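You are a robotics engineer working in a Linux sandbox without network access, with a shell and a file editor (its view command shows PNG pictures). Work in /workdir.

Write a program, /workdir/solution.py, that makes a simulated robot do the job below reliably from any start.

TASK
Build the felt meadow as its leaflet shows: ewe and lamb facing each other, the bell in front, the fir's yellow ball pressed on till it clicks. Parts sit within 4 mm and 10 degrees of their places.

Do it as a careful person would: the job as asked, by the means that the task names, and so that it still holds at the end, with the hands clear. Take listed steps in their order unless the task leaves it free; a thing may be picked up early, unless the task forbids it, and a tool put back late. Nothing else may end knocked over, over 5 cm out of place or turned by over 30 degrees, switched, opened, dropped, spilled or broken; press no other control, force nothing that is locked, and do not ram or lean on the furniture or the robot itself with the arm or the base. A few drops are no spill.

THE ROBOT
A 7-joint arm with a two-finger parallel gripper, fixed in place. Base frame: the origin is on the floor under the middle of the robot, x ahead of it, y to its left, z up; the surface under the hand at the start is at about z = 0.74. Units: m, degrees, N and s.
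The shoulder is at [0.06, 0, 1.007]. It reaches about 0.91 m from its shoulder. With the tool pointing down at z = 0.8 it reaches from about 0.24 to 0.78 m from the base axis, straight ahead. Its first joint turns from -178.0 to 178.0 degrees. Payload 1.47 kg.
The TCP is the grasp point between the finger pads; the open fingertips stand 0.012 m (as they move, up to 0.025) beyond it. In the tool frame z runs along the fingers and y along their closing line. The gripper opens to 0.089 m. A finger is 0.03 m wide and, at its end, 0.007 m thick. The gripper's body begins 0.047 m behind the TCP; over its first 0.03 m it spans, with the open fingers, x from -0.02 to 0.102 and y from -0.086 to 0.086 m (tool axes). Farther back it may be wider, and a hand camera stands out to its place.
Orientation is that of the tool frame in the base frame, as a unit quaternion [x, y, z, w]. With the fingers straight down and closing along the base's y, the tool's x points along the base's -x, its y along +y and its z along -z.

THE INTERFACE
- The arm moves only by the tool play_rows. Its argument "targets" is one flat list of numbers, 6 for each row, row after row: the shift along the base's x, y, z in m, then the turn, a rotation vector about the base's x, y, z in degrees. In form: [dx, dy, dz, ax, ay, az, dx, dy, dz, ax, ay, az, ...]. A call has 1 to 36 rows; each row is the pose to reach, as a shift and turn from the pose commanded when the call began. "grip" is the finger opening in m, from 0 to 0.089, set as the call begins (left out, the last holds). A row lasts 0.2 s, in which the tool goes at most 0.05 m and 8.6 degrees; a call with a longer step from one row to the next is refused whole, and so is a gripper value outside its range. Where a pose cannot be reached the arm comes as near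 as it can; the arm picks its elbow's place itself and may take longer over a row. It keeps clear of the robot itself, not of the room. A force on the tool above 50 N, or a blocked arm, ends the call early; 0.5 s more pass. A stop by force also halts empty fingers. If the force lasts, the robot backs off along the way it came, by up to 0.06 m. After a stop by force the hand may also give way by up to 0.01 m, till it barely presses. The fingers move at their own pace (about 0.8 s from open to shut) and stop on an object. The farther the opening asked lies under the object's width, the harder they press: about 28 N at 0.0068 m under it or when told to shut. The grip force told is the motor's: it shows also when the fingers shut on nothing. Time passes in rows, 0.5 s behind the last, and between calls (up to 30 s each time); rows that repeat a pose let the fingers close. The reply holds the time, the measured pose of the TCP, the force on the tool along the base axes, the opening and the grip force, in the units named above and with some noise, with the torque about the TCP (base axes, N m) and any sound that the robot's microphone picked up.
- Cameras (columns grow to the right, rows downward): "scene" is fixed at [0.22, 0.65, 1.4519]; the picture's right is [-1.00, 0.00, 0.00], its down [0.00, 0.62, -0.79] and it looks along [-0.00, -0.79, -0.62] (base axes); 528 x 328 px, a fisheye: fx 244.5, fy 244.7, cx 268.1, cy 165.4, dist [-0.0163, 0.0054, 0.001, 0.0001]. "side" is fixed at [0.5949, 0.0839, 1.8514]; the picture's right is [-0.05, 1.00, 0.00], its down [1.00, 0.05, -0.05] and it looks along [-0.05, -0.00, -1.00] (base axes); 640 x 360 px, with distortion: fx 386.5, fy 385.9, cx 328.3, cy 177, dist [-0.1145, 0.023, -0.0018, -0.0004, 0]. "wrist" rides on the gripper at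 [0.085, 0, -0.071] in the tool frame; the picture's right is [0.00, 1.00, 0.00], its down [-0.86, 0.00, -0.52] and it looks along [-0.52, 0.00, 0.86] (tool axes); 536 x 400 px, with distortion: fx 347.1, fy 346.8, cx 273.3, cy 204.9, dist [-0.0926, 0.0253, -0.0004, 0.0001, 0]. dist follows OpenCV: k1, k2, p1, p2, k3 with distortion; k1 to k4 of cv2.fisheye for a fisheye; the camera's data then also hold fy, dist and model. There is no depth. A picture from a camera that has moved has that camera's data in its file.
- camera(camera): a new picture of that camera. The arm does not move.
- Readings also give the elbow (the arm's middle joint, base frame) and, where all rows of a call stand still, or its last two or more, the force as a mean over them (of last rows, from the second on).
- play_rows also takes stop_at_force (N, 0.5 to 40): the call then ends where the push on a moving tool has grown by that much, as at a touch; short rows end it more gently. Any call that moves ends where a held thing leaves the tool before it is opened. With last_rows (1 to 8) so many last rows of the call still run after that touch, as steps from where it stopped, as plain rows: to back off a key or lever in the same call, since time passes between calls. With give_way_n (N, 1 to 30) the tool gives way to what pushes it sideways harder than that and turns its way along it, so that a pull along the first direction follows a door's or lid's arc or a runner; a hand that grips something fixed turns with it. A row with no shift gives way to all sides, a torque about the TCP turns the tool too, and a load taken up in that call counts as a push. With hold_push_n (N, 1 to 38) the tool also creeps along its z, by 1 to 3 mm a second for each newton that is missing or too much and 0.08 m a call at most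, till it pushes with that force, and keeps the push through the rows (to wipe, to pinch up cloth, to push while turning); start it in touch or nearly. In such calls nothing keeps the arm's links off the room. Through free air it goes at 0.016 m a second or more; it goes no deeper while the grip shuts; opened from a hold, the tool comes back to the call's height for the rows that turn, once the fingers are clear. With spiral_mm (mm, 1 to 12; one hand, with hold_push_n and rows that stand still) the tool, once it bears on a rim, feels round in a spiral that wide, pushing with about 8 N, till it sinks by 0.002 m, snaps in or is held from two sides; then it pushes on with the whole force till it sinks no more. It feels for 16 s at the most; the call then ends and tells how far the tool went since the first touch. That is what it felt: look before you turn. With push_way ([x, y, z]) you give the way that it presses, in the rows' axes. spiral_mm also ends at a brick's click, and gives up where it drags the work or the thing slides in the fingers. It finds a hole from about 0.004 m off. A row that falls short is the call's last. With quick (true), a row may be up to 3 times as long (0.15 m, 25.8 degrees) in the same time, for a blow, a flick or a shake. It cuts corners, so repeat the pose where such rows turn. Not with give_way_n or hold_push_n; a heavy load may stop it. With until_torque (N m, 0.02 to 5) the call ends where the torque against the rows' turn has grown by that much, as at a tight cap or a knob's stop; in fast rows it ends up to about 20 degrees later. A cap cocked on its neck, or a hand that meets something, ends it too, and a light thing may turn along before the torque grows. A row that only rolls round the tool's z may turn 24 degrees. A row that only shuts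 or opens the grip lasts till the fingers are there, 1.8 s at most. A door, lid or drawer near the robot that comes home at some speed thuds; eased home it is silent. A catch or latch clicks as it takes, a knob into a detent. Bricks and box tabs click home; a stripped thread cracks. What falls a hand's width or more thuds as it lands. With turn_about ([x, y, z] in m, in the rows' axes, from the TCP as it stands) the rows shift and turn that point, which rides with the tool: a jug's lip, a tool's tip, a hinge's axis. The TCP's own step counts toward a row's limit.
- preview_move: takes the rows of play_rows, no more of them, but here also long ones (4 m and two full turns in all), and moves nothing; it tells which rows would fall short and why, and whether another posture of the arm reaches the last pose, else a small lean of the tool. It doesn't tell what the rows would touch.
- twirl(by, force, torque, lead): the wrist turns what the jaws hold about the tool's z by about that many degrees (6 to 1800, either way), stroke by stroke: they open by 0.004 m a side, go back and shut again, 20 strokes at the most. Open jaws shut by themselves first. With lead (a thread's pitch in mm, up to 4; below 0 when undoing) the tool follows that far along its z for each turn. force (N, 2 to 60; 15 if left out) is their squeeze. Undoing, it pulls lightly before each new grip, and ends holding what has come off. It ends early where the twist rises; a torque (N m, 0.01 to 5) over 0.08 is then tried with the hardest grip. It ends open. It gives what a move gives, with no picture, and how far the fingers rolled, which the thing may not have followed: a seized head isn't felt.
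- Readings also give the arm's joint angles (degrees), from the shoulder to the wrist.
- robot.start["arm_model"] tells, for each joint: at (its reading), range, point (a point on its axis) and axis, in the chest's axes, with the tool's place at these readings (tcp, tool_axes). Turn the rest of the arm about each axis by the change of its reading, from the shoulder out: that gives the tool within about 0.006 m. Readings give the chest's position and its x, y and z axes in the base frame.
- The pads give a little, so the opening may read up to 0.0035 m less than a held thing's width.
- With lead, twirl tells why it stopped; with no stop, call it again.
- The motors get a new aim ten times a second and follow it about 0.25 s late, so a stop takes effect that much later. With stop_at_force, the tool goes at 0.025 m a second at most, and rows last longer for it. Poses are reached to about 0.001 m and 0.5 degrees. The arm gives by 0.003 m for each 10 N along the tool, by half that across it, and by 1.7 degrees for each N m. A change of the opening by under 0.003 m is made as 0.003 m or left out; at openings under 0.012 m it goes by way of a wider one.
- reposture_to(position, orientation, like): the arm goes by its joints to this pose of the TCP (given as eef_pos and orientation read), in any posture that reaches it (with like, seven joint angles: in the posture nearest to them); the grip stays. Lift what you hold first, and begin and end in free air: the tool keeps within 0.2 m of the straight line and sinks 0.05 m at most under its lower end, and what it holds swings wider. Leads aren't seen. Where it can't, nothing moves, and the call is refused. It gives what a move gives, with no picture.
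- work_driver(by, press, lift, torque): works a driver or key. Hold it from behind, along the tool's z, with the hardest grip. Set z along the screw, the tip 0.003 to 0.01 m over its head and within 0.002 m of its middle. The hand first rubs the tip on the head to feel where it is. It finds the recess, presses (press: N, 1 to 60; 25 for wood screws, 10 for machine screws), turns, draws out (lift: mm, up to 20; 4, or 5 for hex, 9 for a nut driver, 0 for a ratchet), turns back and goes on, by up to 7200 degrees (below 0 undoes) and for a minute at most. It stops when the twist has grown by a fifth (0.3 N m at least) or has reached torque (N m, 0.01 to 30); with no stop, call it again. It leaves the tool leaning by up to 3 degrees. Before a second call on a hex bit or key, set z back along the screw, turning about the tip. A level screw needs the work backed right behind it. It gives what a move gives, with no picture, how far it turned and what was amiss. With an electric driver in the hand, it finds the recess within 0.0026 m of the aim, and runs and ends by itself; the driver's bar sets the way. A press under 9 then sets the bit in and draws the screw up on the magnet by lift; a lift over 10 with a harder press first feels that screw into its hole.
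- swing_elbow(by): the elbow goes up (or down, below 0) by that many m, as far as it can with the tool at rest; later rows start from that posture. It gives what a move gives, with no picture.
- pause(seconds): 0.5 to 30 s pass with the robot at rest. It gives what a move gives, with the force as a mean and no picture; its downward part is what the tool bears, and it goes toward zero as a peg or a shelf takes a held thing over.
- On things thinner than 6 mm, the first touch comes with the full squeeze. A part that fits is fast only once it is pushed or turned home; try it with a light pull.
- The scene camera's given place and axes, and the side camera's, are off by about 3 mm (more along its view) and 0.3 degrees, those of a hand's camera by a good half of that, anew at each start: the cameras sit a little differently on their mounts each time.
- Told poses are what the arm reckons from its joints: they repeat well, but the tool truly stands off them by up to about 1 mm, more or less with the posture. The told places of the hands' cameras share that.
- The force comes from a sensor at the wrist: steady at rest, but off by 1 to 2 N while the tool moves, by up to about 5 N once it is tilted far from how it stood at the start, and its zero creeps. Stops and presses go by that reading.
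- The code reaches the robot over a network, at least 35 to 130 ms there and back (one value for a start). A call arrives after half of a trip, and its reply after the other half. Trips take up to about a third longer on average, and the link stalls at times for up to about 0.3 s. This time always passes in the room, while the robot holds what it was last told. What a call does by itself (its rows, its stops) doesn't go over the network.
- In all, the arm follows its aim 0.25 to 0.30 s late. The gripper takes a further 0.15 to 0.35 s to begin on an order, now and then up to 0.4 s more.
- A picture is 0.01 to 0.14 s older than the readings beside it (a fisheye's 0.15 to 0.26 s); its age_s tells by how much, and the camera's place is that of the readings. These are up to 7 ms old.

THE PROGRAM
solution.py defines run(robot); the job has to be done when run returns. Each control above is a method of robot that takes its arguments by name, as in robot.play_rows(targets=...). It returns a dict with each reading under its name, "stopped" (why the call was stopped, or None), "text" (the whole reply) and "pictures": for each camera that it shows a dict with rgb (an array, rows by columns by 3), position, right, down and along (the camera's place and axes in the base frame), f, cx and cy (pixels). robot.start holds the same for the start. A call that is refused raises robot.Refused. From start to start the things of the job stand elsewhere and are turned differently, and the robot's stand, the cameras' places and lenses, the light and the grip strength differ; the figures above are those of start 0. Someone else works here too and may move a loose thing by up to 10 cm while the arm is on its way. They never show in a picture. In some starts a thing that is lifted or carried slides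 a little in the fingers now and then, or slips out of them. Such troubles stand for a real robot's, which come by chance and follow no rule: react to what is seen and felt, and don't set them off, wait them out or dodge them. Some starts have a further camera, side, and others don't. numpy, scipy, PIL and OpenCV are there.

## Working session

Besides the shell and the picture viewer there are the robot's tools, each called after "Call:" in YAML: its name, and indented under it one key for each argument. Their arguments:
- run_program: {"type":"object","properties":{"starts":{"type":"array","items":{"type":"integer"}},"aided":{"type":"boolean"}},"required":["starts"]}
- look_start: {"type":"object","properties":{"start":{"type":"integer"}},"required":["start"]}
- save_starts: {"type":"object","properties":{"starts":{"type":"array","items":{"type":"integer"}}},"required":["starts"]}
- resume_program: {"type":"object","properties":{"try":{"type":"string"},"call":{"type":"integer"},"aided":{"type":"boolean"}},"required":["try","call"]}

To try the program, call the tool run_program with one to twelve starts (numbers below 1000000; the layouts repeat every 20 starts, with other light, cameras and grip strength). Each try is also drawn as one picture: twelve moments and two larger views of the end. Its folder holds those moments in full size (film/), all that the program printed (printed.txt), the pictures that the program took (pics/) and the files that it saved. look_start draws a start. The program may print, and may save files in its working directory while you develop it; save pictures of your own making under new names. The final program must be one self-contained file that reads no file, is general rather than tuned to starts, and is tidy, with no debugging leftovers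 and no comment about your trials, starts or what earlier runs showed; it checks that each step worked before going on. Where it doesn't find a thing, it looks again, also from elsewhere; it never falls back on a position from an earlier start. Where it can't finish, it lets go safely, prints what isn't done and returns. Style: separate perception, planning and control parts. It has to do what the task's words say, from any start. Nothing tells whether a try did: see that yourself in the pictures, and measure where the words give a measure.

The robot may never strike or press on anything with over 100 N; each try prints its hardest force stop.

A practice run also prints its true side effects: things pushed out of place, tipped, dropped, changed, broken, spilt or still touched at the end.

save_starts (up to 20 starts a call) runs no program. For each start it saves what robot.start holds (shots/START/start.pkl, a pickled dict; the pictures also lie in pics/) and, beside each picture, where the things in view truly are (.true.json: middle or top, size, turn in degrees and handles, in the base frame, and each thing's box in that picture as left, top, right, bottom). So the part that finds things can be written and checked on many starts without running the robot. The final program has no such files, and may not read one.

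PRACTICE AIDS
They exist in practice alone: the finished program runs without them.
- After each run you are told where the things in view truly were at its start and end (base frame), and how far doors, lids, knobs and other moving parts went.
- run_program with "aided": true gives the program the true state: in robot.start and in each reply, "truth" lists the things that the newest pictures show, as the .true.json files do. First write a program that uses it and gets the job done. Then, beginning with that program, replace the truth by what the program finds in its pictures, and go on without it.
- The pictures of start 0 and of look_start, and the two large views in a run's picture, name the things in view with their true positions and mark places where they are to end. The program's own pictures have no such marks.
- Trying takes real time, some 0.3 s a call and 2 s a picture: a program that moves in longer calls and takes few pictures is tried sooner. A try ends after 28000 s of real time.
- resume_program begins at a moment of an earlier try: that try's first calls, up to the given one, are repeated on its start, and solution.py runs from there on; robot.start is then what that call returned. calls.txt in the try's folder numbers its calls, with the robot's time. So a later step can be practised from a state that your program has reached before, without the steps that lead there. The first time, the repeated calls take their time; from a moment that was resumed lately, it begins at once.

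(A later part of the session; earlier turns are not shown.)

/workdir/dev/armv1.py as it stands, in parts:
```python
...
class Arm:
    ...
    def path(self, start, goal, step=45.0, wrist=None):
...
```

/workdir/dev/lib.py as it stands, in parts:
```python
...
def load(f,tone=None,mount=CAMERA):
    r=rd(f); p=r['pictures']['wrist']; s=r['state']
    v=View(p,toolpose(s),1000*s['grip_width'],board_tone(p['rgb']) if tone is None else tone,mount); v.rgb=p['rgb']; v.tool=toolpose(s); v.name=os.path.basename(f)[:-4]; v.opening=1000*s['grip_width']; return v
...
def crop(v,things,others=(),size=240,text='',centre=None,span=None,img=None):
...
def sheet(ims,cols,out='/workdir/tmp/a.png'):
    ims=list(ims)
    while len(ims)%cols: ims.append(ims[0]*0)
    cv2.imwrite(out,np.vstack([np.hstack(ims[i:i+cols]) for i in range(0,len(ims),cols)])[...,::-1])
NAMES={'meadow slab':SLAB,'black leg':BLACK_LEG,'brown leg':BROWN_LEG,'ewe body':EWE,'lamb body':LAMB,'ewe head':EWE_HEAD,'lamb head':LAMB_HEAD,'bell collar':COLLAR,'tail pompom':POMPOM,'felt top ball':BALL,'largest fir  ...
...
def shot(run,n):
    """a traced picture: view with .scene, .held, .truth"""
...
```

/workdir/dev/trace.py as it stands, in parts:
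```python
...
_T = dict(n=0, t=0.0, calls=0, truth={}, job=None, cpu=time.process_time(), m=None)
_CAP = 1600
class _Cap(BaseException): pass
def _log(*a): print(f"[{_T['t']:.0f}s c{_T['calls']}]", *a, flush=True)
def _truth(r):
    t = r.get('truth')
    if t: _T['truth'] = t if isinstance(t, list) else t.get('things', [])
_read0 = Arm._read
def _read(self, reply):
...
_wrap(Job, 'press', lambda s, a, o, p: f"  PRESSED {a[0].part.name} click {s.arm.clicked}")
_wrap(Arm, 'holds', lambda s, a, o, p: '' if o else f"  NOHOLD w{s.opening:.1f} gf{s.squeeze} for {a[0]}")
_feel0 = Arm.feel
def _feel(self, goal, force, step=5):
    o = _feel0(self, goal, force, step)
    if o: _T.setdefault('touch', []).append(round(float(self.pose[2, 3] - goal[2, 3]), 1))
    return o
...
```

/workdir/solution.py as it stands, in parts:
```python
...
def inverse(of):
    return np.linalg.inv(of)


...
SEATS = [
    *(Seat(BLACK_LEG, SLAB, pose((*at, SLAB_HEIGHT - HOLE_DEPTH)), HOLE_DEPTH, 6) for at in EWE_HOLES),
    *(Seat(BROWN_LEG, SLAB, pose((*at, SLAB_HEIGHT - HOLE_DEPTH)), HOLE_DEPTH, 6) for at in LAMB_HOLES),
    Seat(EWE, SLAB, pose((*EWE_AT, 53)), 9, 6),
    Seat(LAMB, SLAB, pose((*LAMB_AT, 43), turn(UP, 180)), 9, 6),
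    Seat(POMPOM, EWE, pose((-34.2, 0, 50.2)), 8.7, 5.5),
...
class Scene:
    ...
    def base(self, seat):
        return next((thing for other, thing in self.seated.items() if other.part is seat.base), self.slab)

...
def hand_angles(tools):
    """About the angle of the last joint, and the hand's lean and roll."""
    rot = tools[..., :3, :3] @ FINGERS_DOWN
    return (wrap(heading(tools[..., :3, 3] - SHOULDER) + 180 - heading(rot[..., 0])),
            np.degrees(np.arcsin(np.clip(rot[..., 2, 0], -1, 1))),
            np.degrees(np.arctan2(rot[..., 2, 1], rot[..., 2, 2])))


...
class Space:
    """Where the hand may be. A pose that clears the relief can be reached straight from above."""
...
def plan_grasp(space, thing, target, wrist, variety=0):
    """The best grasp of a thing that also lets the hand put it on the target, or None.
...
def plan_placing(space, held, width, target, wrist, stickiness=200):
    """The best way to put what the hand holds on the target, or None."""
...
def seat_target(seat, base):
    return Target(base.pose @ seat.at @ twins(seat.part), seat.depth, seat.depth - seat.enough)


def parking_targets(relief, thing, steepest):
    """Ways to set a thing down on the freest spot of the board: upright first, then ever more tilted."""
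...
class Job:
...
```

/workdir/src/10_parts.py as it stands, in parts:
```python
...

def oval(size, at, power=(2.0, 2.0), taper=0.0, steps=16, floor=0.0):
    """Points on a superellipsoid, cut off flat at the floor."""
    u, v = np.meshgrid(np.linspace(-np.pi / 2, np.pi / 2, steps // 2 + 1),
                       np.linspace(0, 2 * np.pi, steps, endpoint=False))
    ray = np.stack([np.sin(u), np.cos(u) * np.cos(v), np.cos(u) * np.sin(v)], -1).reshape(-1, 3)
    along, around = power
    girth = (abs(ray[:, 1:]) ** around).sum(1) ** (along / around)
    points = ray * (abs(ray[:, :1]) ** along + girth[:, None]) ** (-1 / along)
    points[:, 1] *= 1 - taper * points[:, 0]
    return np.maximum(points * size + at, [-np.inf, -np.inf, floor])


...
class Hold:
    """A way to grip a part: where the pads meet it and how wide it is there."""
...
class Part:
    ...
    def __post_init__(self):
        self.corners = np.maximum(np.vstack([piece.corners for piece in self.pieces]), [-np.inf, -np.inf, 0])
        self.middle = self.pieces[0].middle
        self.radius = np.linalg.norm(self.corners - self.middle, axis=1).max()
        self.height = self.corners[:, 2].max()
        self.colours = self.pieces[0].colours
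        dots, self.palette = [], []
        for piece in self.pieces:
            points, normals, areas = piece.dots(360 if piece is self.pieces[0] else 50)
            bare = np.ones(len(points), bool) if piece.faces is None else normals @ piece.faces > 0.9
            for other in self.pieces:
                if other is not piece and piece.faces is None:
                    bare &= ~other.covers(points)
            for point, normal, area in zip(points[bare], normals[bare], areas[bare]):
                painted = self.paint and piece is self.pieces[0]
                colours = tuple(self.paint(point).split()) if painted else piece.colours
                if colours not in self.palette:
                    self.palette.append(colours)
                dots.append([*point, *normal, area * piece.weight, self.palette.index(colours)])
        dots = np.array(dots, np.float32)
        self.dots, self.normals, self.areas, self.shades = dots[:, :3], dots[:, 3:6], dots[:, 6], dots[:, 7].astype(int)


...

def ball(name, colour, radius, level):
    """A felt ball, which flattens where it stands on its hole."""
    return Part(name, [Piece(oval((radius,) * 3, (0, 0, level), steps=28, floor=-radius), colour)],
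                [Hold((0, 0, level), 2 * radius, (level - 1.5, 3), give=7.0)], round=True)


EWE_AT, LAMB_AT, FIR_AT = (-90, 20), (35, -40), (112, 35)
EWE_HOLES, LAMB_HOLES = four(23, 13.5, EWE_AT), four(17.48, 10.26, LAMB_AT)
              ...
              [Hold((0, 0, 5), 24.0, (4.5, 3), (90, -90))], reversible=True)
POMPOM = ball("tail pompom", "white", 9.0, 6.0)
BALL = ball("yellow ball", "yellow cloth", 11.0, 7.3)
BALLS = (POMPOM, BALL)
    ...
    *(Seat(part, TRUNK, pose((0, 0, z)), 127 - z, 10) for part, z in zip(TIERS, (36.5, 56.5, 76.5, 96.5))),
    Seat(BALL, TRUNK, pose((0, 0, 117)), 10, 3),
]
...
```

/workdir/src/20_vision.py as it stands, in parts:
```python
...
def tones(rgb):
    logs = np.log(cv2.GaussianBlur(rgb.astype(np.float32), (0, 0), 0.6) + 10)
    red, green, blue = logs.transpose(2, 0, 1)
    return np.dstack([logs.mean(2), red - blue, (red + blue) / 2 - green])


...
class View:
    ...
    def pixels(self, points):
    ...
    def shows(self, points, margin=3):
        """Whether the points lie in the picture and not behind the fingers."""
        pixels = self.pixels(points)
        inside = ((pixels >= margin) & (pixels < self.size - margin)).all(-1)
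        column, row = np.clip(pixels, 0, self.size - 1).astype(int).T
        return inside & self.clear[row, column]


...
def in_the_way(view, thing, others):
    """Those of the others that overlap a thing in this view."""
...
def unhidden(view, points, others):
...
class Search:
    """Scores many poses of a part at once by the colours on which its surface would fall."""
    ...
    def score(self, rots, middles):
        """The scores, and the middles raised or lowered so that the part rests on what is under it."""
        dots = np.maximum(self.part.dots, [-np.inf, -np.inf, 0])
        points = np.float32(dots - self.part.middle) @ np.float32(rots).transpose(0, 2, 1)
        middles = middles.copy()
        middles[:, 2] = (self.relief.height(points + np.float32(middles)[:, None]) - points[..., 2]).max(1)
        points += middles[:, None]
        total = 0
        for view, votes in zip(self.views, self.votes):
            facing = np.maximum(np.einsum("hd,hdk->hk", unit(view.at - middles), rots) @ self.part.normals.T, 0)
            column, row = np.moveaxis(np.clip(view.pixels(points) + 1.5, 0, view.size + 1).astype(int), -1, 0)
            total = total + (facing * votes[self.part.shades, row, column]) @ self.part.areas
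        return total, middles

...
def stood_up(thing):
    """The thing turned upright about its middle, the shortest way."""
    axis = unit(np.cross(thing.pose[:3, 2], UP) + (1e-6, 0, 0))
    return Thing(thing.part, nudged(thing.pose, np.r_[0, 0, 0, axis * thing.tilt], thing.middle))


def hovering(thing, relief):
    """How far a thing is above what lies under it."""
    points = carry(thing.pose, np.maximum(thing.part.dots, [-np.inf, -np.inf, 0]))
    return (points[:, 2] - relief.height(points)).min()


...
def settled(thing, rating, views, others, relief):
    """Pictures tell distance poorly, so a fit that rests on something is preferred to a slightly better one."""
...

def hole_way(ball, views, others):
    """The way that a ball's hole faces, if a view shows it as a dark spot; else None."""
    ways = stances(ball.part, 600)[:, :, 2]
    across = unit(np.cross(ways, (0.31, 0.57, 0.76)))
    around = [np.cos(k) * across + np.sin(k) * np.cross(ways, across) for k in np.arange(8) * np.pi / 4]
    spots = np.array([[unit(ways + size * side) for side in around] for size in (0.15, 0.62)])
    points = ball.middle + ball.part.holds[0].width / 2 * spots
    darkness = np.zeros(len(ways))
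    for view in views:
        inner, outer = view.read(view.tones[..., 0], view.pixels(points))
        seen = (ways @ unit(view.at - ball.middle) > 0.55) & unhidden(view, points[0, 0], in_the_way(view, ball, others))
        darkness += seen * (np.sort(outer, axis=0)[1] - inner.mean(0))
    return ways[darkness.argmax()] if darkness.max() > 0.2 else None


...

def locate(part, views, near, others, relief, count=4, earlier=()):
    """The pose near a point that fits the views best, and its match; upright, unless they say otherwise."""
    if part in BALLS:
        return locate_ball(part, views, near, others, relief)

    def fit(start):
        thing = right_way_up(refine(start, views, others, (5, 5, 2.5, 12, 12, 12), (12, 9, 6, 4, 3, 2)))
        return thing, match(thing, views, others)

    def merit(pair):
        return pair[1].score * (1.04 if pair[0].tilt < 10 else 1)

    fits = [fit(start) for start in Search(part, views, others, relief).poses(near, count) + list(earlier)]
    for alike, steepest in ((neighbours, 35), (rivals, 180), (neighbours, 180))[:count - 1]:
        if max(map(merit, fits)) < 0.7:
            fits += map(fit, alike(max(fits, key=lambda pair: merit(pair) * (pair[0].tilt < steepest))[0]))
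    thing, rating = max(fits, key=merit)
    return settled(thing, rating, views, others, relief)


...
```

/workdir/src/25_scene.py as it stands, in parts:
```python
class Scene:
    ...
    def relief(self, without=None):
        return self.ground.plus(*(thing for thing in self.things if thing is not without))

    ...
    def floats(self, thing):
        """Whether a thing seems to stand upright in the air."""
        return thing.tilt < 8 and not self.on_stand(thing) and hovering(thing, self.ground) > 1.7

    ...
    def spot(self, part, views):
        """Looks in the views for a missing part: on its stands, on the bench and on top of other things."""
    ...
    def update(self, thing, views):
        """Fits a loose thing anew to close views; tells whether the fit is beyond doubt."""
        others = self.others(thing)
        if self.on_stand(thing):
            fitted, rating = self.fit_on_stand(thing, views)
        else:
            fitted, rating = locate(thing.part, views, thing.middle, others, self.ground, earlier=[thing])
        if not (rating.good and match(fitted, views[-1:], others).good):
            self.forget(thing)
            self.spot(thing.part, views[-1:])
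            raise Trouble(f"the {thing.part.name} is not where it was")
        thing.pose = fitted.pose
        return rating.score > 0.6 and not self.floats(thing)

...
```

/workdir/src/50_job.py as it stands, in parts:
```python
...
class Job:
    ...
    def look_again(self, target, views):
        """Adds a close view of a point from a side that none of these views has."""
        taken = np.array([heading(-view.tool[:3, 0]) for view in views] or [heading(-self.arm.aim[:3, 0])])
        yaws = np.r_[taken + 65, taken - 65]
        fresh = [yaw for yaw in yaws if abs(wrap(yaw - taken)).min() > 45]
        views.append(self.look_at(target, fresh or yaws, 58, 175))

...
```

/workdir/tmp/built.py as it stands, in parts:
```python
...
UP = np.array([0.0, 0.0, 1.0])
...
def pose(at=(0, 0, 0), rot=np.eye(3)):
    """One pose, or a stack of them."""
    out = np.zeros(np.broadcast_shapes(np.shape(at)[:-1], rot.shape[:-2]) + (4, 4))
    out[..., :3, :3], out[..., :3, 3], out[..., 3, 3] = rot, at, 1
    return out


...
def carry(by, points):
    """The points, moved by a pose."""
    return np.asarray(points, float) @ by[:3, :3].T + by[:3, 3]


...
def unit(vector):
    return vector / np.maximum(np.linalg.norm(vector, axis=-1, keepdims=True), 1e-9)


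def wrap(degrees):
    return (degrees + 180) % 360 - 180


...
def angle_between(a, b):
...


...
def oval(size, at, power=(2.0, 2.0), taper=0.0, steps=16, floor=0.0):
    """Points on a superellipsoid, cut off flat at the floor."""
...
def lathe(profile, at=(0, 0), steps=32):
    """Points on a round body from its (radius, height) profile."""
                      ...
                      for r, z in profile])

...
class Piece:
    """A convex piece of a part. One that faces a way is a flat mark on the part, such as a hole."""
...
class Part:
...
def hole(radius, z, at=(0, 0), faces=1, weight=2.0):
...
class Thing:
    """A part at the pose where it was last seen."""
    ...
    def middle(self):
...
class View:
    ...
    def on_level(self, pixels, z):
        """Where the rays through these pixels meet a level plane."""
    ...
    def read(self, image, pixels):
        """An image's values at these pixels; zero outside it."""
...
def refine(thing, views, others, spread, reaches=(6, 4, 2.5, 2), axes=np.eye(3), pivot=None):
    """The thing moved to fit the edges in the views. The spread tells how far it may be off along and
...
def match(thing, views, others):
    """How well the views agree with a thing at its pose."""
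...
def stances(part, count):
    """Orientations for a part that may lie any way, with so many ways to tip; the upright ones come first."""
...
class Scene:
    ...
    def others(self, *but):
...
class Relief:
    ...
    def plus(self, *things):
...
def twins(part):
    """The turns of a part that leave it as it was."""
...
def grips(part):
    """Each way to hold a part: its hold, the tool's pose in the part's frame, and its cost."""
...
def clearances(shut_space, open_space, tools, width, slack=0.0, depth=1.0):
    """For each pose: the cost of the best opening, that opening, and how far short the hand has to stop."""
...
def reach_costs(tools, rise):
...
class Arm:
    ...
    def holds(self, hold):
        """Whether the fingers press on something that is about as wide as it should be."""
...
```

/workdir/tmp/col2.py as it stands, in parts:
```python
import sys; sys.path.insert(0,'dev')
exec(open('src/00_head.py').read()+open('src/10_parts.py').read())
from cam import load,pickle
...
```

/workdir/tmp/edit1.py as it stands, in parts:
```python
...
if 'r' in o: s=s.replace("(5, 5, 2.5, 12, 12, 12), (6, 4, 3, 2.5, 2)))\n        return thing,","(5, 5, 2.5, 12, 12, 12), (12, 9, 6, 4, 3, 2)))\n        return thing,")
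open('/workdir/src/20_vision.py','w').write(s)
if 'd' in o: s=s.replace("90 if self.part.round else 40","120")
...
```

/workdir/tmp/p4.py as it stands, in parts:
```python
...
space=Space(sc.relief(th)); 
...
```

View /workdir/tmp/a.png

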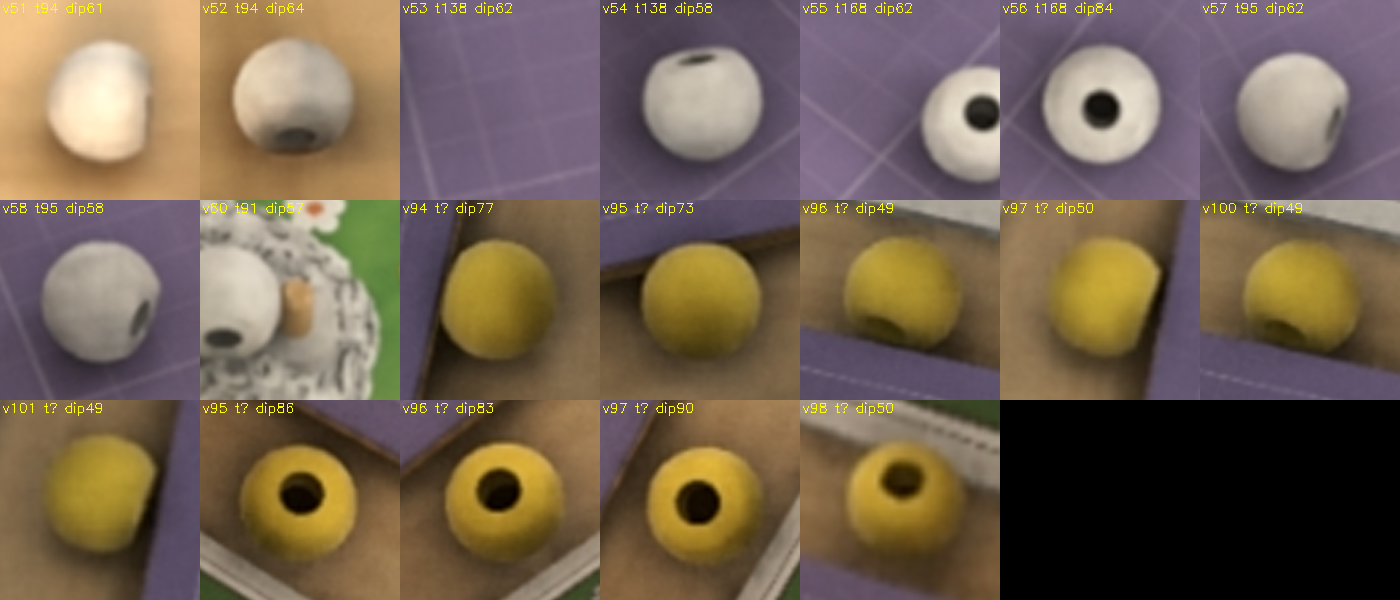

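```bash
cd /workdir && cat > tmp/b10.py <<'E'
exec(open('/workdir/dev/lib.py').read())
print([x for x in shot('022_start8',53).truth if 'pompom' in x['name']], [x for x in shot('022_start0',2).truth if 'ball' in x['name']])
def mk(col,R,level,flat,hr,hz=0):
    pts=oval((R,)*3,(0,0,level),steps=36,floor=-R); pts=pts[pts[:,2]>1.2]
    p=Part('b',[Piece(np.vstack([pts,lathe([(flat,0)])]),col),hole(hr,0,faces=-1)],round=True); p.middle=np.array([0,0,level]); return p
cases=[('022_start8','tail pompom',(51,52)),('022_start8','tail pompom',(53,54)),('022_start8','tail pompom',(55,56)),('022_start8','tail pompom',(57,58)),('022_start14','yellow ball',(94,95,96,97)),('022_start15','yellow ball',(95,96,97,98))]
ims=[]
for run,name,ns in cases:
    V=[shot(run,n) for n in ns]; t0=[t for t in V[-1].scene.things if t.part.name==name][0]; res=[]
    G=[(R,l,f,h) for R in (9.15,) for l in (6,6.5,7,7.5) for f in (4,5,6) for h in (2.8,)] if 'tail' in name else [(R,l,f,h) for R in (11.1,) for l in (7.5,8.3,9,9.7) for f in (5,6,7) for h in (4.2,)]
    p=mk(t0.part.pieces[0].colours[0]+(' cloth' if 'ball' in name else ''),*G[4]); oth=V[-1].scene.others(t0)
    c=refine(Thing(p,pose(t0.middle-p.middle)),V,oth,(5,5,2.5,.01,.01,.01)).middle
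    S=sorted((Thing(p,pose(c-r@p.middle,r)) for r in stances(p,120)),key=lambda t:-match(t,V,oth).score)[:5]
    b=max((refine(s,V,oth,(5,5,2.5,12,12,12),(6,4,3,2,2)) for s in S),key=lambda t:match(t,V,oth).score)
    for g in G:
        q=mk(' '.join(p.colours),*g); t=refine(Thing(q,pose(b.middle-b.pose[:3,:3]@q.middle,b.pose[:3,:3])),V,oth,(5,5,2.5,12,12,12),(3,2,2,2)); res.append((match(t,V,oth).score,g,t))
    res.sort(key=lambda r:-r[0]); T=[x for x in V[-1].truth if NAMES[x['name']] is t0.part]
    print(run,ns,T and T[0]['tilt'],[(round(s,3),g[1:3],round(t.tilt),round(t.middle[2],1)) for s,g,t in res[:4]])
    ims+=[crop(v,[res[0][2]],[],200) for v in V]
sheet(ims,8)
E
python tmp/b10.py
```

```text
[{'name': 'tail pompom', 'centre': [0.18, 0.479, 0.757], 'size': [0.018, 0.018, 0.015], 'yaw': -9.0, 'tilt': 138, 'foot_top_z': [0.743, 0.771]}] [{'name': 'felt top ball', 'centre': [0.733, -0.092, 0.758], 'size': [0.022, 0.022, 0.019], 'yaw': 70.0, 'tilt': 0, 'foot_top_z': [0.749, 0.768]}]
022_start8 (51, 52) 94 [(np.float64(0.83), (6.5, 4), 90, np.float64(747.8)), (np.float64(0.814), (6.5, 5), 92, np.float64(747.8)), (np.float64(0.81), (6, 4), 89, np.float64(747.7)), (np.float64(0.805), (6, 5), 89, np.float64(747.7))]
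022_start8 (53, 54) 138 [(np.float64(0.916), (6.5, 5), 22, np.float64(757.0)), (np.float64(0.914), (6.5, 4), 22, np.float64(757.0)), (np.float64(0.911), (7, 6), 22, np.float64(757.0)), (np.float64(0.91), (6, 4), 22, np.float64(757.0))]
022_start8 (55, 56) 168 [(np.float64(0.896), (6.5, 5), 37, np.float64(758.9)), (np.float64(0.881), (7, 5), 41, np.float64(758.9)), (np.float64(0.877), (6.5, 6), 37, np.float64(758.9)), (np.float64(0.871), (6, 6), 36, np.float64(758.9))]
022_start8 (57, 58) 95 [(np.float64(0.89), (6.5, 5), 55, np.float64(755.0)), (np.float64(0.888), (7, 5), 58, np.float64(755.1)), (np.float64(0.887), (6.5, 4), 54, np.float64(755.0)), (np.float64(0.885), (7.5, 4), 60, np.float64(755.0))]
022_start14 (94, 95, 96, 97) [] [(np.float64(0.899), (8.3, 7), 75, np.float64(749.3)), (np.float64(0.899), (7.5, 7), 75, np.float64(749.3)), (np.float64(0.894), (8.3, 6), 73, np.float64(749.3)), (np.float64(0.89), (8.3, 5), 71, np.float64(749.2))]
022_start15 (95, 96, 97, 98) [] [(np.float64(0.826), (9, 5), 72, np.float64(752.4)), (np.float64(0.825), (8.3, 6), 72, np.float64(752.3)), (np.float64(0.817), (9, 6), 73, np.float64(752.5)), (np.float64(0.809), (7.5, 6), 63, np.float64(752.3))]
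```

View /workdir/tmp/a.png

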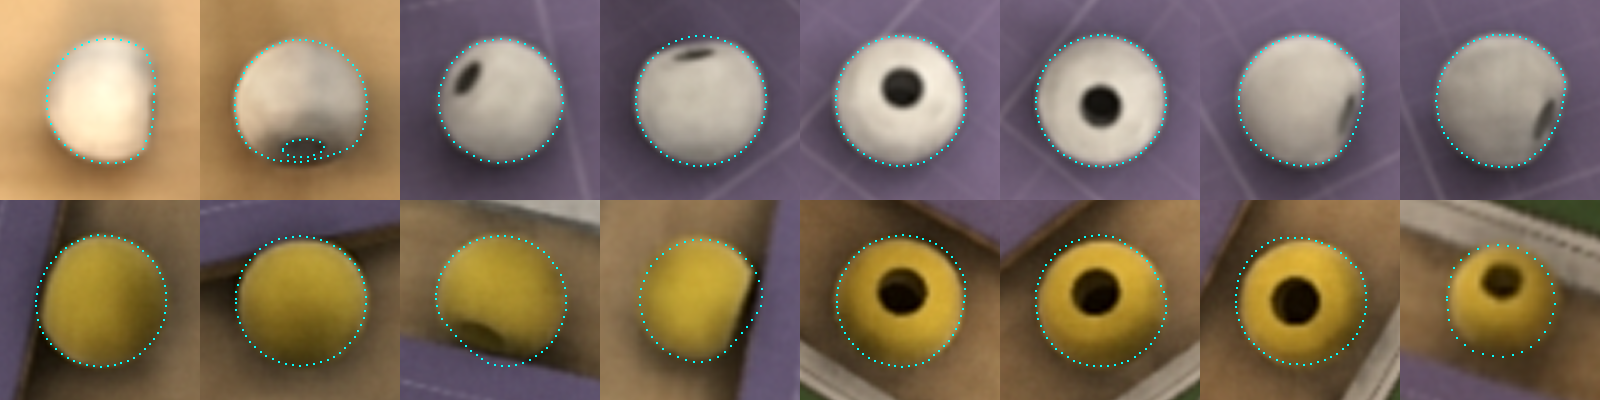

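```bash
cd /workdir && python - <<'E'
def sub(f,a,b,n=1):
    s=open(f).read(); assert s.count(a)==n,(f,a,s.count(a)); open(f,'w').write(s.replace(a,b))
P='src/10_parts.py'; V='src/20_vision.py'
s=open(P).read(); a=s.index('def ball('); b=s.index('EWE_AT, LAMB_AT')
s=s[:a]+'''def ball(name, colour, radius, level, flat, bore):
    """A felt ball, which is flat round the hole that it stands on."""
    arc = np.radians(np.linspace(-32, 90, 12))
    profile = [(flat, 0), *zip(radius * np.cos(arc), level + radius * np.sin(arc))]
    return Part(name, [Piece(lathe(profile), colour), hole(bore, 0, faces=-1)],
                [Hold((0, 0, level), 2 * radius, (level - 1.5, 3), give=7.0)], round=True)


'''+s[b:]; open(P,'w').write(s)
sub(P,'"white", 9.0, 6.0)','"white", 9.1, 6.3, 5.0, 2.8)')
sub(P,'"yellow cloth", 11.0, 7.3)','"yellow cloth", 11.0, 7.8, 6.5, 4.2)')
sub(P,'pose((0, 0, 117)), 10, 3)','pose((0, 0, 116.6)), 10.4, 3)')
sub(P,'steps=16, floor=0.0):\n    """Points on a superellipsoid, cut off flat at the floor."""','steps=16):\n    """Points on a superellipsoid, cut off flat at the part\'s underside."""')
sub(P,'[-np.inf, -np.inf, floor]','[-np.inf, -np.inf, 0]')
sub(P,'self.corners = np.maximum(np.vstack([piece.corners for piece in self.pieces]), [-np.inf, -np.inf, 0])','self.corners = np.vstack([piece.corners for piece in self.pieces])')
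sub(V,'''        dots = np.maximum(self.part.dots, [-np.inf, -np.inf, 0])
        points = np.float32(dots - self.part.middle)''','''        points = np.float32(self.part.dots - self.part.middle)''')
sub(V,'carry(thing.pose, np.maximum(thing.part.dots, [-np.inf, -np.inf, 0]))','carry(thing.pose, thing.part.dots)')
s=open(V).read(); a=s.index('def hole_way('); b=s.index('def locate(')
s=s[:a]+'''def rolled(ball, views, others):
    """The ball turned so that its hole lies on a dark spot in the views; None if they show no such spot."""
    centre, bore = np.array(ball.part.holds[0].at), ball.part.pieces[1].radius
    poses = ball.pose @ pose(centre, stances(ball.part, 1200)) @ pose(-centre)
    rings = lathe([(0.5 * bore, 0), (1.5 * bore, 0)], steps=8) @ poses[:, :3, :3].transpose(0, 2, 1) + poses[:, None, :3, 3]
    darkness = np.zeros(len(poses))
    for view in views:
        inner, outer = np.split(view.read(view.tones[..., 0], view.pixels(rings)), 2, axis=1)
        seen = poses[:, :3, 2] @ unit(ball.middle - view.at) > 0.2
        seen &= unhidden(view, poses[:, :3, 3], in_the_way(view, ball, others))
        darkness += seen * (np.sort(outer)[:, 1] - inner.mean(1))
    return Thing(ball.part, poses[darkness.argmax()]) if darkness.max() > 0.15 else None


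def locate_ball(part, views, near, others, relief):
    """A ball stands upright unless its hole shows."""
    start = Search(part, views, others, relief).poses(near, 1)[0]
    ball = refine(stood_up(start), views, others, (5, 5, 2.5, 0.01, 0.01, 0.01), (6, 4, 3, 2.5, 2))
    tipped = rolled(ball, views, others)
    if tipped:
        ball = refine(tipped, views, others, (2, 2, 2, 8, 8, 8), (3, 2.5, 2))
    return settled(ball, match(ball, views, others), views, others, relief)


'''+s[b:]; open(V,'w').write(s)
sub('src/25_scene.py','''        return rating.score > 0.6 and not self.floats(thing)''','''        return rating.score > 0.6 and not self.floats(thing) and (thing.part not in BALLS or len(views) > 2)''')
sub('src/25_scene.py','''            fitted, rating = locate(thing.part, views, thing.middle, others, self.ground, earlier=[thing])''','''            relief = self.relief(thing) if hovering(thing, self.ground) > 12 else self.ground
            fitted, rating = locate(thing.part, views, thing.middle, others, relief, earlier=[thing])''')
sub('src/50_job.py','''        yaws = np.r_[taken + 65, taken - 65]
        fresh = [yaw for yaw in yaws if abs(wrap(yaw - taken)).min() > 45]''','''        apart = 65 if len(taken) == 1 else 125
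        yaws = np.r_[taken + apart, taken - apart]
        fresh = [yaw for yaw in yaws if abs(wrap(yaw - taken)).min() > 0.7 * apart]''')
E
cat > tmp/b10.py <<'E'
exec(open('/workdir/dev/lib.py').read())
cases=[('022_start8','tail pompom',(51,52)),('022_start8','tail pompom',(53,54)),('022_start8','tail pompom',(55,56)),('022_start8','tail pompom',(57,58)),('022_start14','yellow ball',(94,95,96,97)),('022_start15','yellow ball',(95,96,97,98))]
ims=[]
for run,name,ns in cases:
    V=[shot(run,n) for n in ns]; t0=[t for t in V[-1].scene.things if t.part.name==name][0]; oth=V[-1].scene.others(t0)
    T=[x for x in V[-1].truth if NAMES[x['name']] is t0.part]; out=[]
    for k in range(1,len(V)+1):
        t,m=locate(t0.part,V[:k],t0.middle,oth,V[0].scene.ground); out.append(f't{t.tilt:.0f} s{m.score:.2f} h{hovering(t,V[0].scene.ground):.1f}')
    print(run,ns,T and T[0]['tilt'],out, T and np.array(T[0]['centre'])*1000-t.middle)
    ims+=[crop(v,[t],[],200) for v in V]
sheet(ims,8)
E
python tmp/b10.py; python tmp/b9.py "ball|pompom"
```

```text
022_start8 (51, 52) 94 ['t0 s0.68 h0.0', 't0 s0.60 h0.0'] [1.53 0.06 0.26]
022_start8 (53, 54) 138 ['t134 s0.87 h0.0', 't141 s0.84 h-0.0'] [1.32 0.5  0.16]
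022_start8 (55, 56) 168 ['t169 s0.90 h0.0', 't168 s0.85 h0.1'] [1.51 0.01 0.31]
022_start8 (57, 58) 95 ['t0 s0.83 h0.0', 't0 s0.84 h-0.0'] [ 2.2  -0.17  0.3 ]
022_start14 (94, 95, 96, 97) [] ['t0 s0.85 h-0.0', 't0 s0.90 h-5.5', 't78 s0.79 h-0.1', 't73 s0.80 h-0.2'] []
022_start15 (95, 96, 97, 98) [] ['t174 s0.73 h0.0', 't173 s0.74 h0.0', 't173 s0.76 h0.0', 't172 s0.75 h0.1'] []
('tail pompom', False) 16 [ 0.32 -0.02  0.3 ] [0.64 0.33 0.07]
('tail pompom', True) 16 [0.19 0.08 0.29] [0.44 0.32 0.03]
('yellow ball', False) 2 [ 0.01  0.38 -0.4 ] [0.17 0.11 0.  ]
('yellow ball', True) 2 [ 0.05  0.27 -0.4 ] [0.13 0.19 0.  ]
```

View /workdir/tmp/a.png

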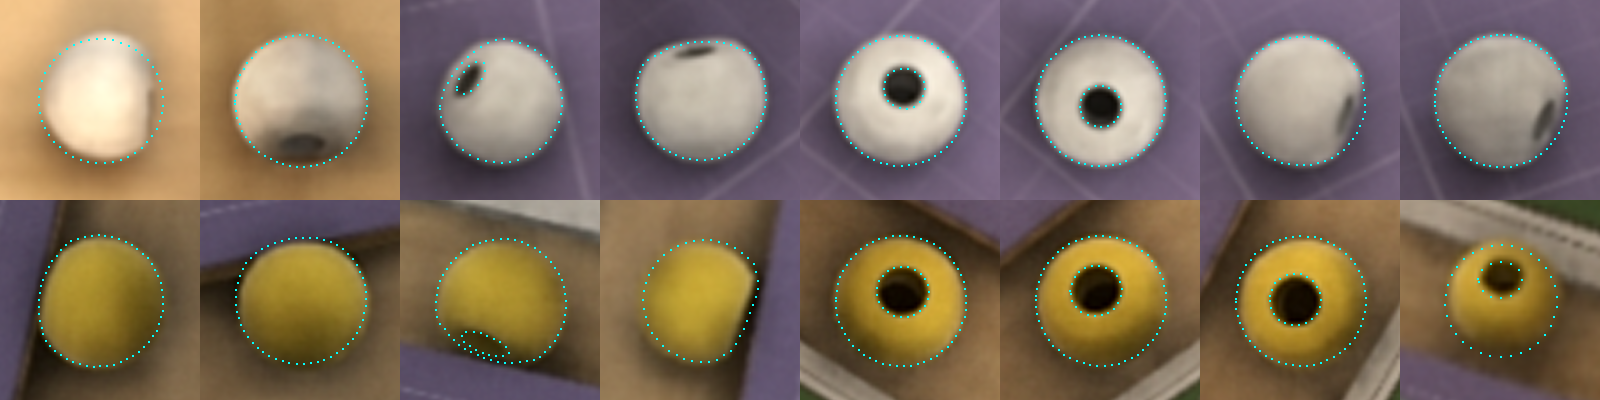

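```bash
cd /workdir && cat > tmp/b11.py <<'E'
exec(open('/workdir/dev/lib.py').read())
import re
cases=[('022_start8','tail pompom',(51,52),94),('022_start8','tail pompom',(53,54),138),('022_start8','tail pompom',(57,58),95),('022_start14','yellow ball',(94,95,96),90),('022_start14','yellow ball',(98,99,100),90)]
for run in sorted(os.path.basename(r) for r in glob.glob('runs/022_*')+glob.glob('runs/020_*')):
    for name in ('tail pompom','yellow ball'):
        ns=[int(m) for m in re.findall(r'v(\d+) update '+name,open(f'runs/{run}/log.txt').read())][:2]
        if len(ns)==2 and not(run=='022_start8'): cases.append((run,name,ns,0))
D=[]
for run,name,ns,tt in cases:
    V=[shot(run,n) for n in ns]; t0=[t for t in V[-1].scene.things if t.part.name==name][0]; oth=V[-1].scene.others(t0); part=t0.part
    start = Search(part, V, oth, V[0].scene.ground).poses(t0.middle, 1)[0]
    ball = refine(stood_up(start), V, oth, (5, 5, 2.5, 0.01, 0.01, 0.01), (6, 4, 3, 2.5, 2)); D.append((run,name,tt,V,oth,ball))
def dark(ball,views,others,offs,ri,ro,k,lim,each):
    centre, bore = np.array(ball.part.holds[0].at), ball.part.pieces[1].radius
    poses = np.vstack([ball.pose @ pose(centre, stances(ball.part, 1200)) @ pose(-centre-UP*o) for o in offs])
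    rings = lathe([(ri * bore, 0), (ro * bore, 0)], steps=8) @ poses[:, :3, :3].transpose(0, 2, 1) + poses[:, None, :3, 3]
    d=np.zeros(len(poses))
    for view in views:
        inner, outer = np.split(view.read(view.tones[..., 0], view.pixels(rings)), 2, axis=1)
        seen = poses[:, :3, 2] @ unit(ball.middle - view.at) > lim
        x=seen*(np.sort(outer)[:,k]-inner.mean(1)); d+=np.maximum(x,0) if each else x
    return d.max(), angle_between(poses[d.argmax(),:3,2],UP)
for cfg in [((0,),.5,1.5,1,.2,0),((-1,0,1),.5,1.5,1,.2,0),((-1,0,1),.3,1.5,1,.2,1),((-1,0,1),.3,1.7,0,.2,1),((-1,0,1),.3,1.5,0,.3,1),((-1.6,-.8,0,.8),.3,1.6,0,.25,1)]:
    r=[dark(b,V,o,*cfg) for _,_,_,V,o,b in D]; print(cfg,[f'{a:.2f}/{t:.0f}' for a,t in r[:5]],'false',np.sort([a for a,_ in r[5:]])[-4:].round(2))
E
python tmp/b11.py
```

```text
((0,), 0.5, 1.5, 1, 0.2, 0) ['0.12/85', '0.86/140', '0.10/92', '0.28/79', '0.37/85'] false [0.   0.01 0.01 0.03]
((-1, 0, 1), 0.5, 1.5, 1, 0.2, 0) ['0.12/95', '0.86/140', '0.26/95', '0.39/88', '0.49/93'] false [0.01 0.01 0.01 0.03]
((-1, 0, 1), 0.3, 1.5, 1, 0.2, 1) ['0.15/84', '1.04/140', '0.33/100', '0.40/93', '0.53/93'] false [0.02 0.03 0.05 0.05]
((-1, 0, 1), 0.3, 1.7, 0, 0.2, 1) ['0.23/101', '0.97/136', '0.18/98', '0.38/102', '0.56/98'] false [0.   0.   0.01 0.02]
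((-1, 0, 1), 0.3, 1.5, 0, 0.3, 1) ['0.12/92', '0.83/144', '0.21/95', '0.39/93', '0.41/90'] false [0.   0.01 0.01 0.01]
((-1.6, -0.8, 0, 0.8), 0.3, 1.6, 0, 0.25, 1) ['0.12/92', '0.93/144', '0.27/95', '0.40/93', '0.46/90'] false [0.   0.   0.01 0.02]
```

```bash
cd /workdir && python - <<'E'
def sub(f,a,b,n=1):
    s=open(f).read(); assert s.count(a)==n,(f,a,s.count(a)); open(f,'w').write(s.replace(a,b))
V='src/20_vision.py'
sub(V,"    poses = ball.pose @ pose(centre, stances(ball.part, 1200)) @ pose(-centre)\n","    turns = ball.pose @ pose(centre, stances(ball.part, 1200))\n    poses = np.vstack([turns @ pose(UP * off - centre) for off in (-0.8, 0, 0.8, 1.6)])\n")
sub(V,"[(0.5 * bore, 0), (1.5 * bore, 0)]","[(0.3 * bore, 0), (1.6 * bore, 0)]")
sub(V,"> 0.2\n        seen &=","> 0.25\n        seen &=")
sub(V,"darkness += seen * (np.sort(outer)[:, 1] - inner.mean(1))","darkness += seen * np.maximum(outer.min(1) - inner.mean(1), 0)")
sub(V,"darkness.max() > 0.15","darkness.max() > 0.07")
# dev: subset of seats
sub('dev/trace.py',"_CAP = 1600\n","_CAP = 1600\n_ONLY = None\nif _ONLY:\n    _miss0 = Job.missing\n    Job.missing = lambda self: [s for s in _miss0(self) if SEATS.index(s) in _ONLY]\n    Job.review = lambda self: None\n")
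sub('dev/trace.py','for {a[0]}")','for {a[0].width}")')
E
cat > mk.sh <<'E'
#!/bin/bash
# mk.sh final | mk.sh [seat list] [cap]
cd /workdir; if [ "$1" = final ]; then cat src/*.py > solution.py; else cat src/*.py dev/trace.py > solution.py; [ -n "$1" ] && sed -i "s/^_ONLY = None/_ONLY = $1/" solution.py; [ -n "$2" ] && sed -i "s/^_CAP = 1600/_CAP = $2/" solution.py; fi; python -c "exec(open('solution.py').read())" && wc -l solution.py
E
python tmp/b10.py; python tmp/p4.py 022_start1 71 "small tier" | head -1
cat > tmp/p5.py <<'E'
exec(open('dev/lib.py').read())
for run,n,name,ns in (('022_start1',71,'small tier',()),('022_start8',52,'tail pompom',(51,52)),('022_start8',56,'tail pompom',(55,56)),('022_start8',58,'tail pompom',(57,58)),('022_start14',96,'yellow ball',(94,95,96)),('022_start15',97,'yellow ball',(95,96,97))):
    v=shot(run,n); sc=v.scene; th=[t for t in sc.things if t.part.name==name][0]
    if ns: th.pose=locate(th.part,[shot(run,k) for k in ns],th.middle,sc.others(th),sc.ground)[0].pose
    seat=[s for s in SEATS if s.part is th.part][0]; space=Space(sc.relief(th)); t0=time.time(); out=[]
    for tilt,T in zip((0,15,30,60,90,120,150,180),parking_targets(space.relief,th)):
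        g=plan_grasp(space,th,T,0)
        if g: 
            p=plan_placing(space,g.held,g.hold.width,T,0); out.append((tilt,np.array(hand_angles(g.tool)).round(),np.array(hand_angles(p.goal@inverse(g.held))).round(),round(p.short,1))); break
    g=plan_grasp(space,th,seat_target(seat,sc.base(seat)),0)
    print(run,n,f'tilt{th.tilt:.0f}',out,'direct',g and np.array(hand_angles(g.tool)).round(),f'{time.time()-t0:.1f}s')
E
python tmp/p5.py
```

```text
022_start8 (51, 52) 94 ['t0 s0.68 h0.0', 't90 s0.78 h-0.1'] [ 1.29 -0.09 -0.89]
022_start8 (53, 54) 138 ['t134 s0.86 h0.0', 't141 s0.84 h-0.0'] [1.35 0.51 0.1 ]
022_start8 (55, 56) 168 ['t169 s0.90 h0.0', 't168 s0.85 h0.1'] [1.5  0.03 0.33]
022_start8 (57, 58) 95 ['t0 s0.83 h0.0', 't94 s0.82 h-0.0'] [ 0.86  0.18 -0.83]
022_start14 (94, 95, 96, 97) [] ['t0 s0.85 h-0.0', 't0 s0.90 h-5.5', 't79 s0.77 h-0.2', 't79 s0.78 h-0.2'] []
022_start15 (95, 96, 97, 98) [] ['t172 s0.70 h0.0', 't174 s0.75 h-0.0', 't172 s0.75 h0.0', 't173 s0.76 h0.1'] []
thing [909.02  68.15 760.83] 24.696637080886624 board frame [365.42 160.14  20.8 ] r 851.748629757298
022_start1 71 tilt25 [(15, array([ 38., -44., -12.]), array([ -6., -52.,   0.]), np.float64(0.0))] direct None 0.3s
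022_start8 52 tilt90 [(15, array([-37., -52., -11.]), array([ 2., 22.,  0.]), np.float64(5.1))] direct [-37. -52. -11.] 0.7s
022_start8 56 tilt168 [(90, array([ -6., -56.,   1.]), array([-38.,  23.,   0.]), np.float64(4.0))] direct None 1.0s
022_start8 58 tilt94 [(15, array([-14., -56.,  11.]), array([ 2., 22.,  0.]), np.float64(5.1))] direct [-14. -56.  11.] 0.5s
022_start14 96 tilt78 [] direct None 1.0s
022_start15 97 tilt172 [] direct None 1.4s
```

```bash
cd /workdir && cat > tmp/p6.py <<'E'
exec(open('dev/lib.py').read())
for run,n,name,ns in (('022_start14',96,'yellow ball',(94,95,96)),('022_start15',97,'yellow ball',(95,96,97))):
    v=shot(run,n); sc=v.scene; th=[t for t in sc.things if t.part.name==name][0]
    th.pose=locate(th.part,[shot(run,k) for k in ns],th.middle,sc.others(th),sc.ground)[0].pose
    print(carry(inverse(sc.board.pose),th.middle), th.pose[:3,2]@sc.board.pose[:3,:3]); space=Space(sc.relief(th))
    for bites in ((6.3,3),(1,)):
      for rolls in ((0,),(-60,-30,30,60,90)):
        th.part.holds[0].bites=bites; th.part.holds[0].rolls=rolls
        holds,local,own=zip(*grips(th.part)); picks=(th.pose@twins(th.part))@np.array(local)[:,None]
        st=reach_costs(picks,25); T=picks[np.isfinite(st)]
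        c,o,s=clearances(space,Space(space.relief.plus(th)),T,22,100); k=s.argmin(); print(bites,rolls,len(T),(s==0).sum(),s.min(),np.array(hand_angles(T[k])))
E
python tmp/p6.py; grep -n "leaflet" -r dev/*.py tmp/*.py | head -5; cat runs/022_start5/printed.txt | head -5; python - <<'E'
import json,glob
for f in glob.glob('/workdir/shots/0/**/*.true.json',recursive=True):
    j=json.load(open(f)); print(f,[t['name'] for t in (j if isinstance(j,list) else j['things'])])
E
```

```text
[169.56 180.8   11.09] [0.14 0.97 0.21]
(6.3, 3) (0,) 304 0 5.280077934265137 [-16.53 -26.51 -13.27]
(6.3, 3) (-60, -30, 30, 60, 90) 6037 0 4.199145317077637 [-47.74 -46.2   -6.22]
(1,) (0,) 152 0 1.7724487781524658 [-16.59 -26.51 -13.27]
(1,) (-60, -30, 30, 60, 90) 3019 0 0.921252429485321 [-47.7  -46.2   -6.22]
[ 94.16 186.58   9.37] [-0.02  0.14 -0.99]
(6.3, 3) (0,) 843 0 16.938404083251953 [ 12.07 -21.7   -5.  ]
(6.3, 3) (-60, -30, 30, 60, 90) 70 0 18.311573028564453 [-15.14 -27.48  30.74]
(1,) (0,) 425 0 14.401537895202637 [ 12.07 -21.7   -5.  ]
(1,) (-60, -30, 30, 60, 90) 36 0 14.699633598327637 [-15.09 -27.48  30.74]
tmp/built.py:78:# The parts: what they look like, where they may be held and where the leaflet puts them.
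tmp/built.py:301:    """A place that the leaflet gives to a part."""
tmp/built.py:361:    """The heights of what stands round the board, in its frame: leaflet, laundry, cabinet and wall."""
tmp/built.py:362:    leaflet = np.where(abs(x) < 260, np.clip((y - 190) / 0.6, 0, 290), 0)
tmp/built.py:365:    return TABLE_TOP + np.maximum(leaflet, laundry) + 2000 * walls
The meadow is built.
[760s c484] END cpu 52

/workdir/shots/0/pics/000_wrist.true.json ['meadow slab', 'black leg', 'black leg', 'black leg', 'black leg', 'ewe body', 'ewe head', 'bell collar', 'tail pompom', 'brown leg', 'brown leg', 'brown leg', 'brown leg', 'lamb body', 'lamb head', 'fir trunk']
/workdir/shots/0/pics/000_side.true.json ['meadow slab', 'black leg', 'black leg', 'black leg', 'black leg', 'ewe body', 'ewe head', 'bell collar', 'tail pompom', 'brown leg', 'brown leg', 'brown leg', 'brown leg', 'lamb body', 'lamb head', 'fir trunk']
/workdir/shots/0/pics/000_scene.true.json ['meadow slab', 'black leg', 'black leg', 'black leg', 'black leg', 'ewe body', 'ewe head', 'bell collar', 'tail pompom', 'brown leg', 'brown leg', 'brown leg', 'brown leg', 'lamb body', 'lamb head', 'fir trunk']
```

```bash
cd /workdir && cat > tmp/lf.py <<'E'
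exec(open('dev/lib.py').read())
for run,ns in (('022_start14',(92,93,94,95,96,97)),('022_start15',(95,96,97,98)),('022_start5',(2,3,4,5,6,7))):
    V=[shot(run,n) for n in ns]; back=inverse(V[-1].scene.board.pose); sift=cv2.SIFT_create(); F=[sift.detectAndCompute(cv2.cvtColor(v.rgb,cv2.COLOR_RGB2GRAY),v.clear.astype(np.uint8)) for v in V]; P=[]
    for i in range(len(V)):
        for j in range(i):
            for a,b in cv2.BFMatcher().knnMatch(F[i][1],F[j][1],k=2):
                if a.distance<.7*b.distance:
                    r=[unit(V[k].on_level(np.array([F[k][0][q].pt]),0)[0]-V[k].at) for k,q in ((i,a.queryIdx),(j,a.trainIdx))]
                    if angle_between(*r)<12: continue
                    t=np.linalg.lstsq(np.c_[r[0],-r[1]],V[j].at-V[i].at,rcond=None)[0]; p,q=V[i].at+t[0]*r[0],V[j].at+t[1]*r[1]
                    if np.linalg.norm(p-q)<1.5: P.append(carry(back,(p+q)/2))
    P=np.array(P); P=P[(P[:,1]>185)&(P[:,2]>3)&(abs(P[:,0])<260)]
    for _ in range(4):
        c=np.linalg.lstsq(np.c_[np.ones(len(P)),P[:,2],P[:,0]],P[:,1],rcond=None)[0]; e=P[:,1]-np.c_[np.ones(len(P)),P[:,2],P[:,0]]@c; P=P[abs(e)<max(2,2*np.median(abs(e)))]
    print(run,len(P),c,P.min(0),P.max(0))
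E
python tmp/lf.py
```

```text
022_start14 525 [208.96   0.58  -0.03] [ 22.83 202.8    3.77] [249.27 263.94 101.73]
022_start15 73 [202.06   0.57  -0.04] [ 18.39 211.7   17.82] [143.91 260.3  110.46]
022_start5 4 [187.87   1.09  -0.  ] [-237.68  204.97   14.75] [  7.43 209.41  19.45]
```

```bash
cd /workdir && sed -i 's/(y - 190) \/ 0.6/(y - 194) \/ 0.6/; s/(level - 1.5, 3), give=7.0/(level - 1.5, 3.5, 1.5), give=7.0/' src/10_parts.py && sed -i "s/append(round(float(self.pose\[2, 3\] - goal\[2, 3\]), 1))/append(round(float(self.pose[2, 3] - goal[2, 3]), 1))/" dev/trace.py && ./mk.sh "[14,19]" 520
```

```text
1992 solution.py
```

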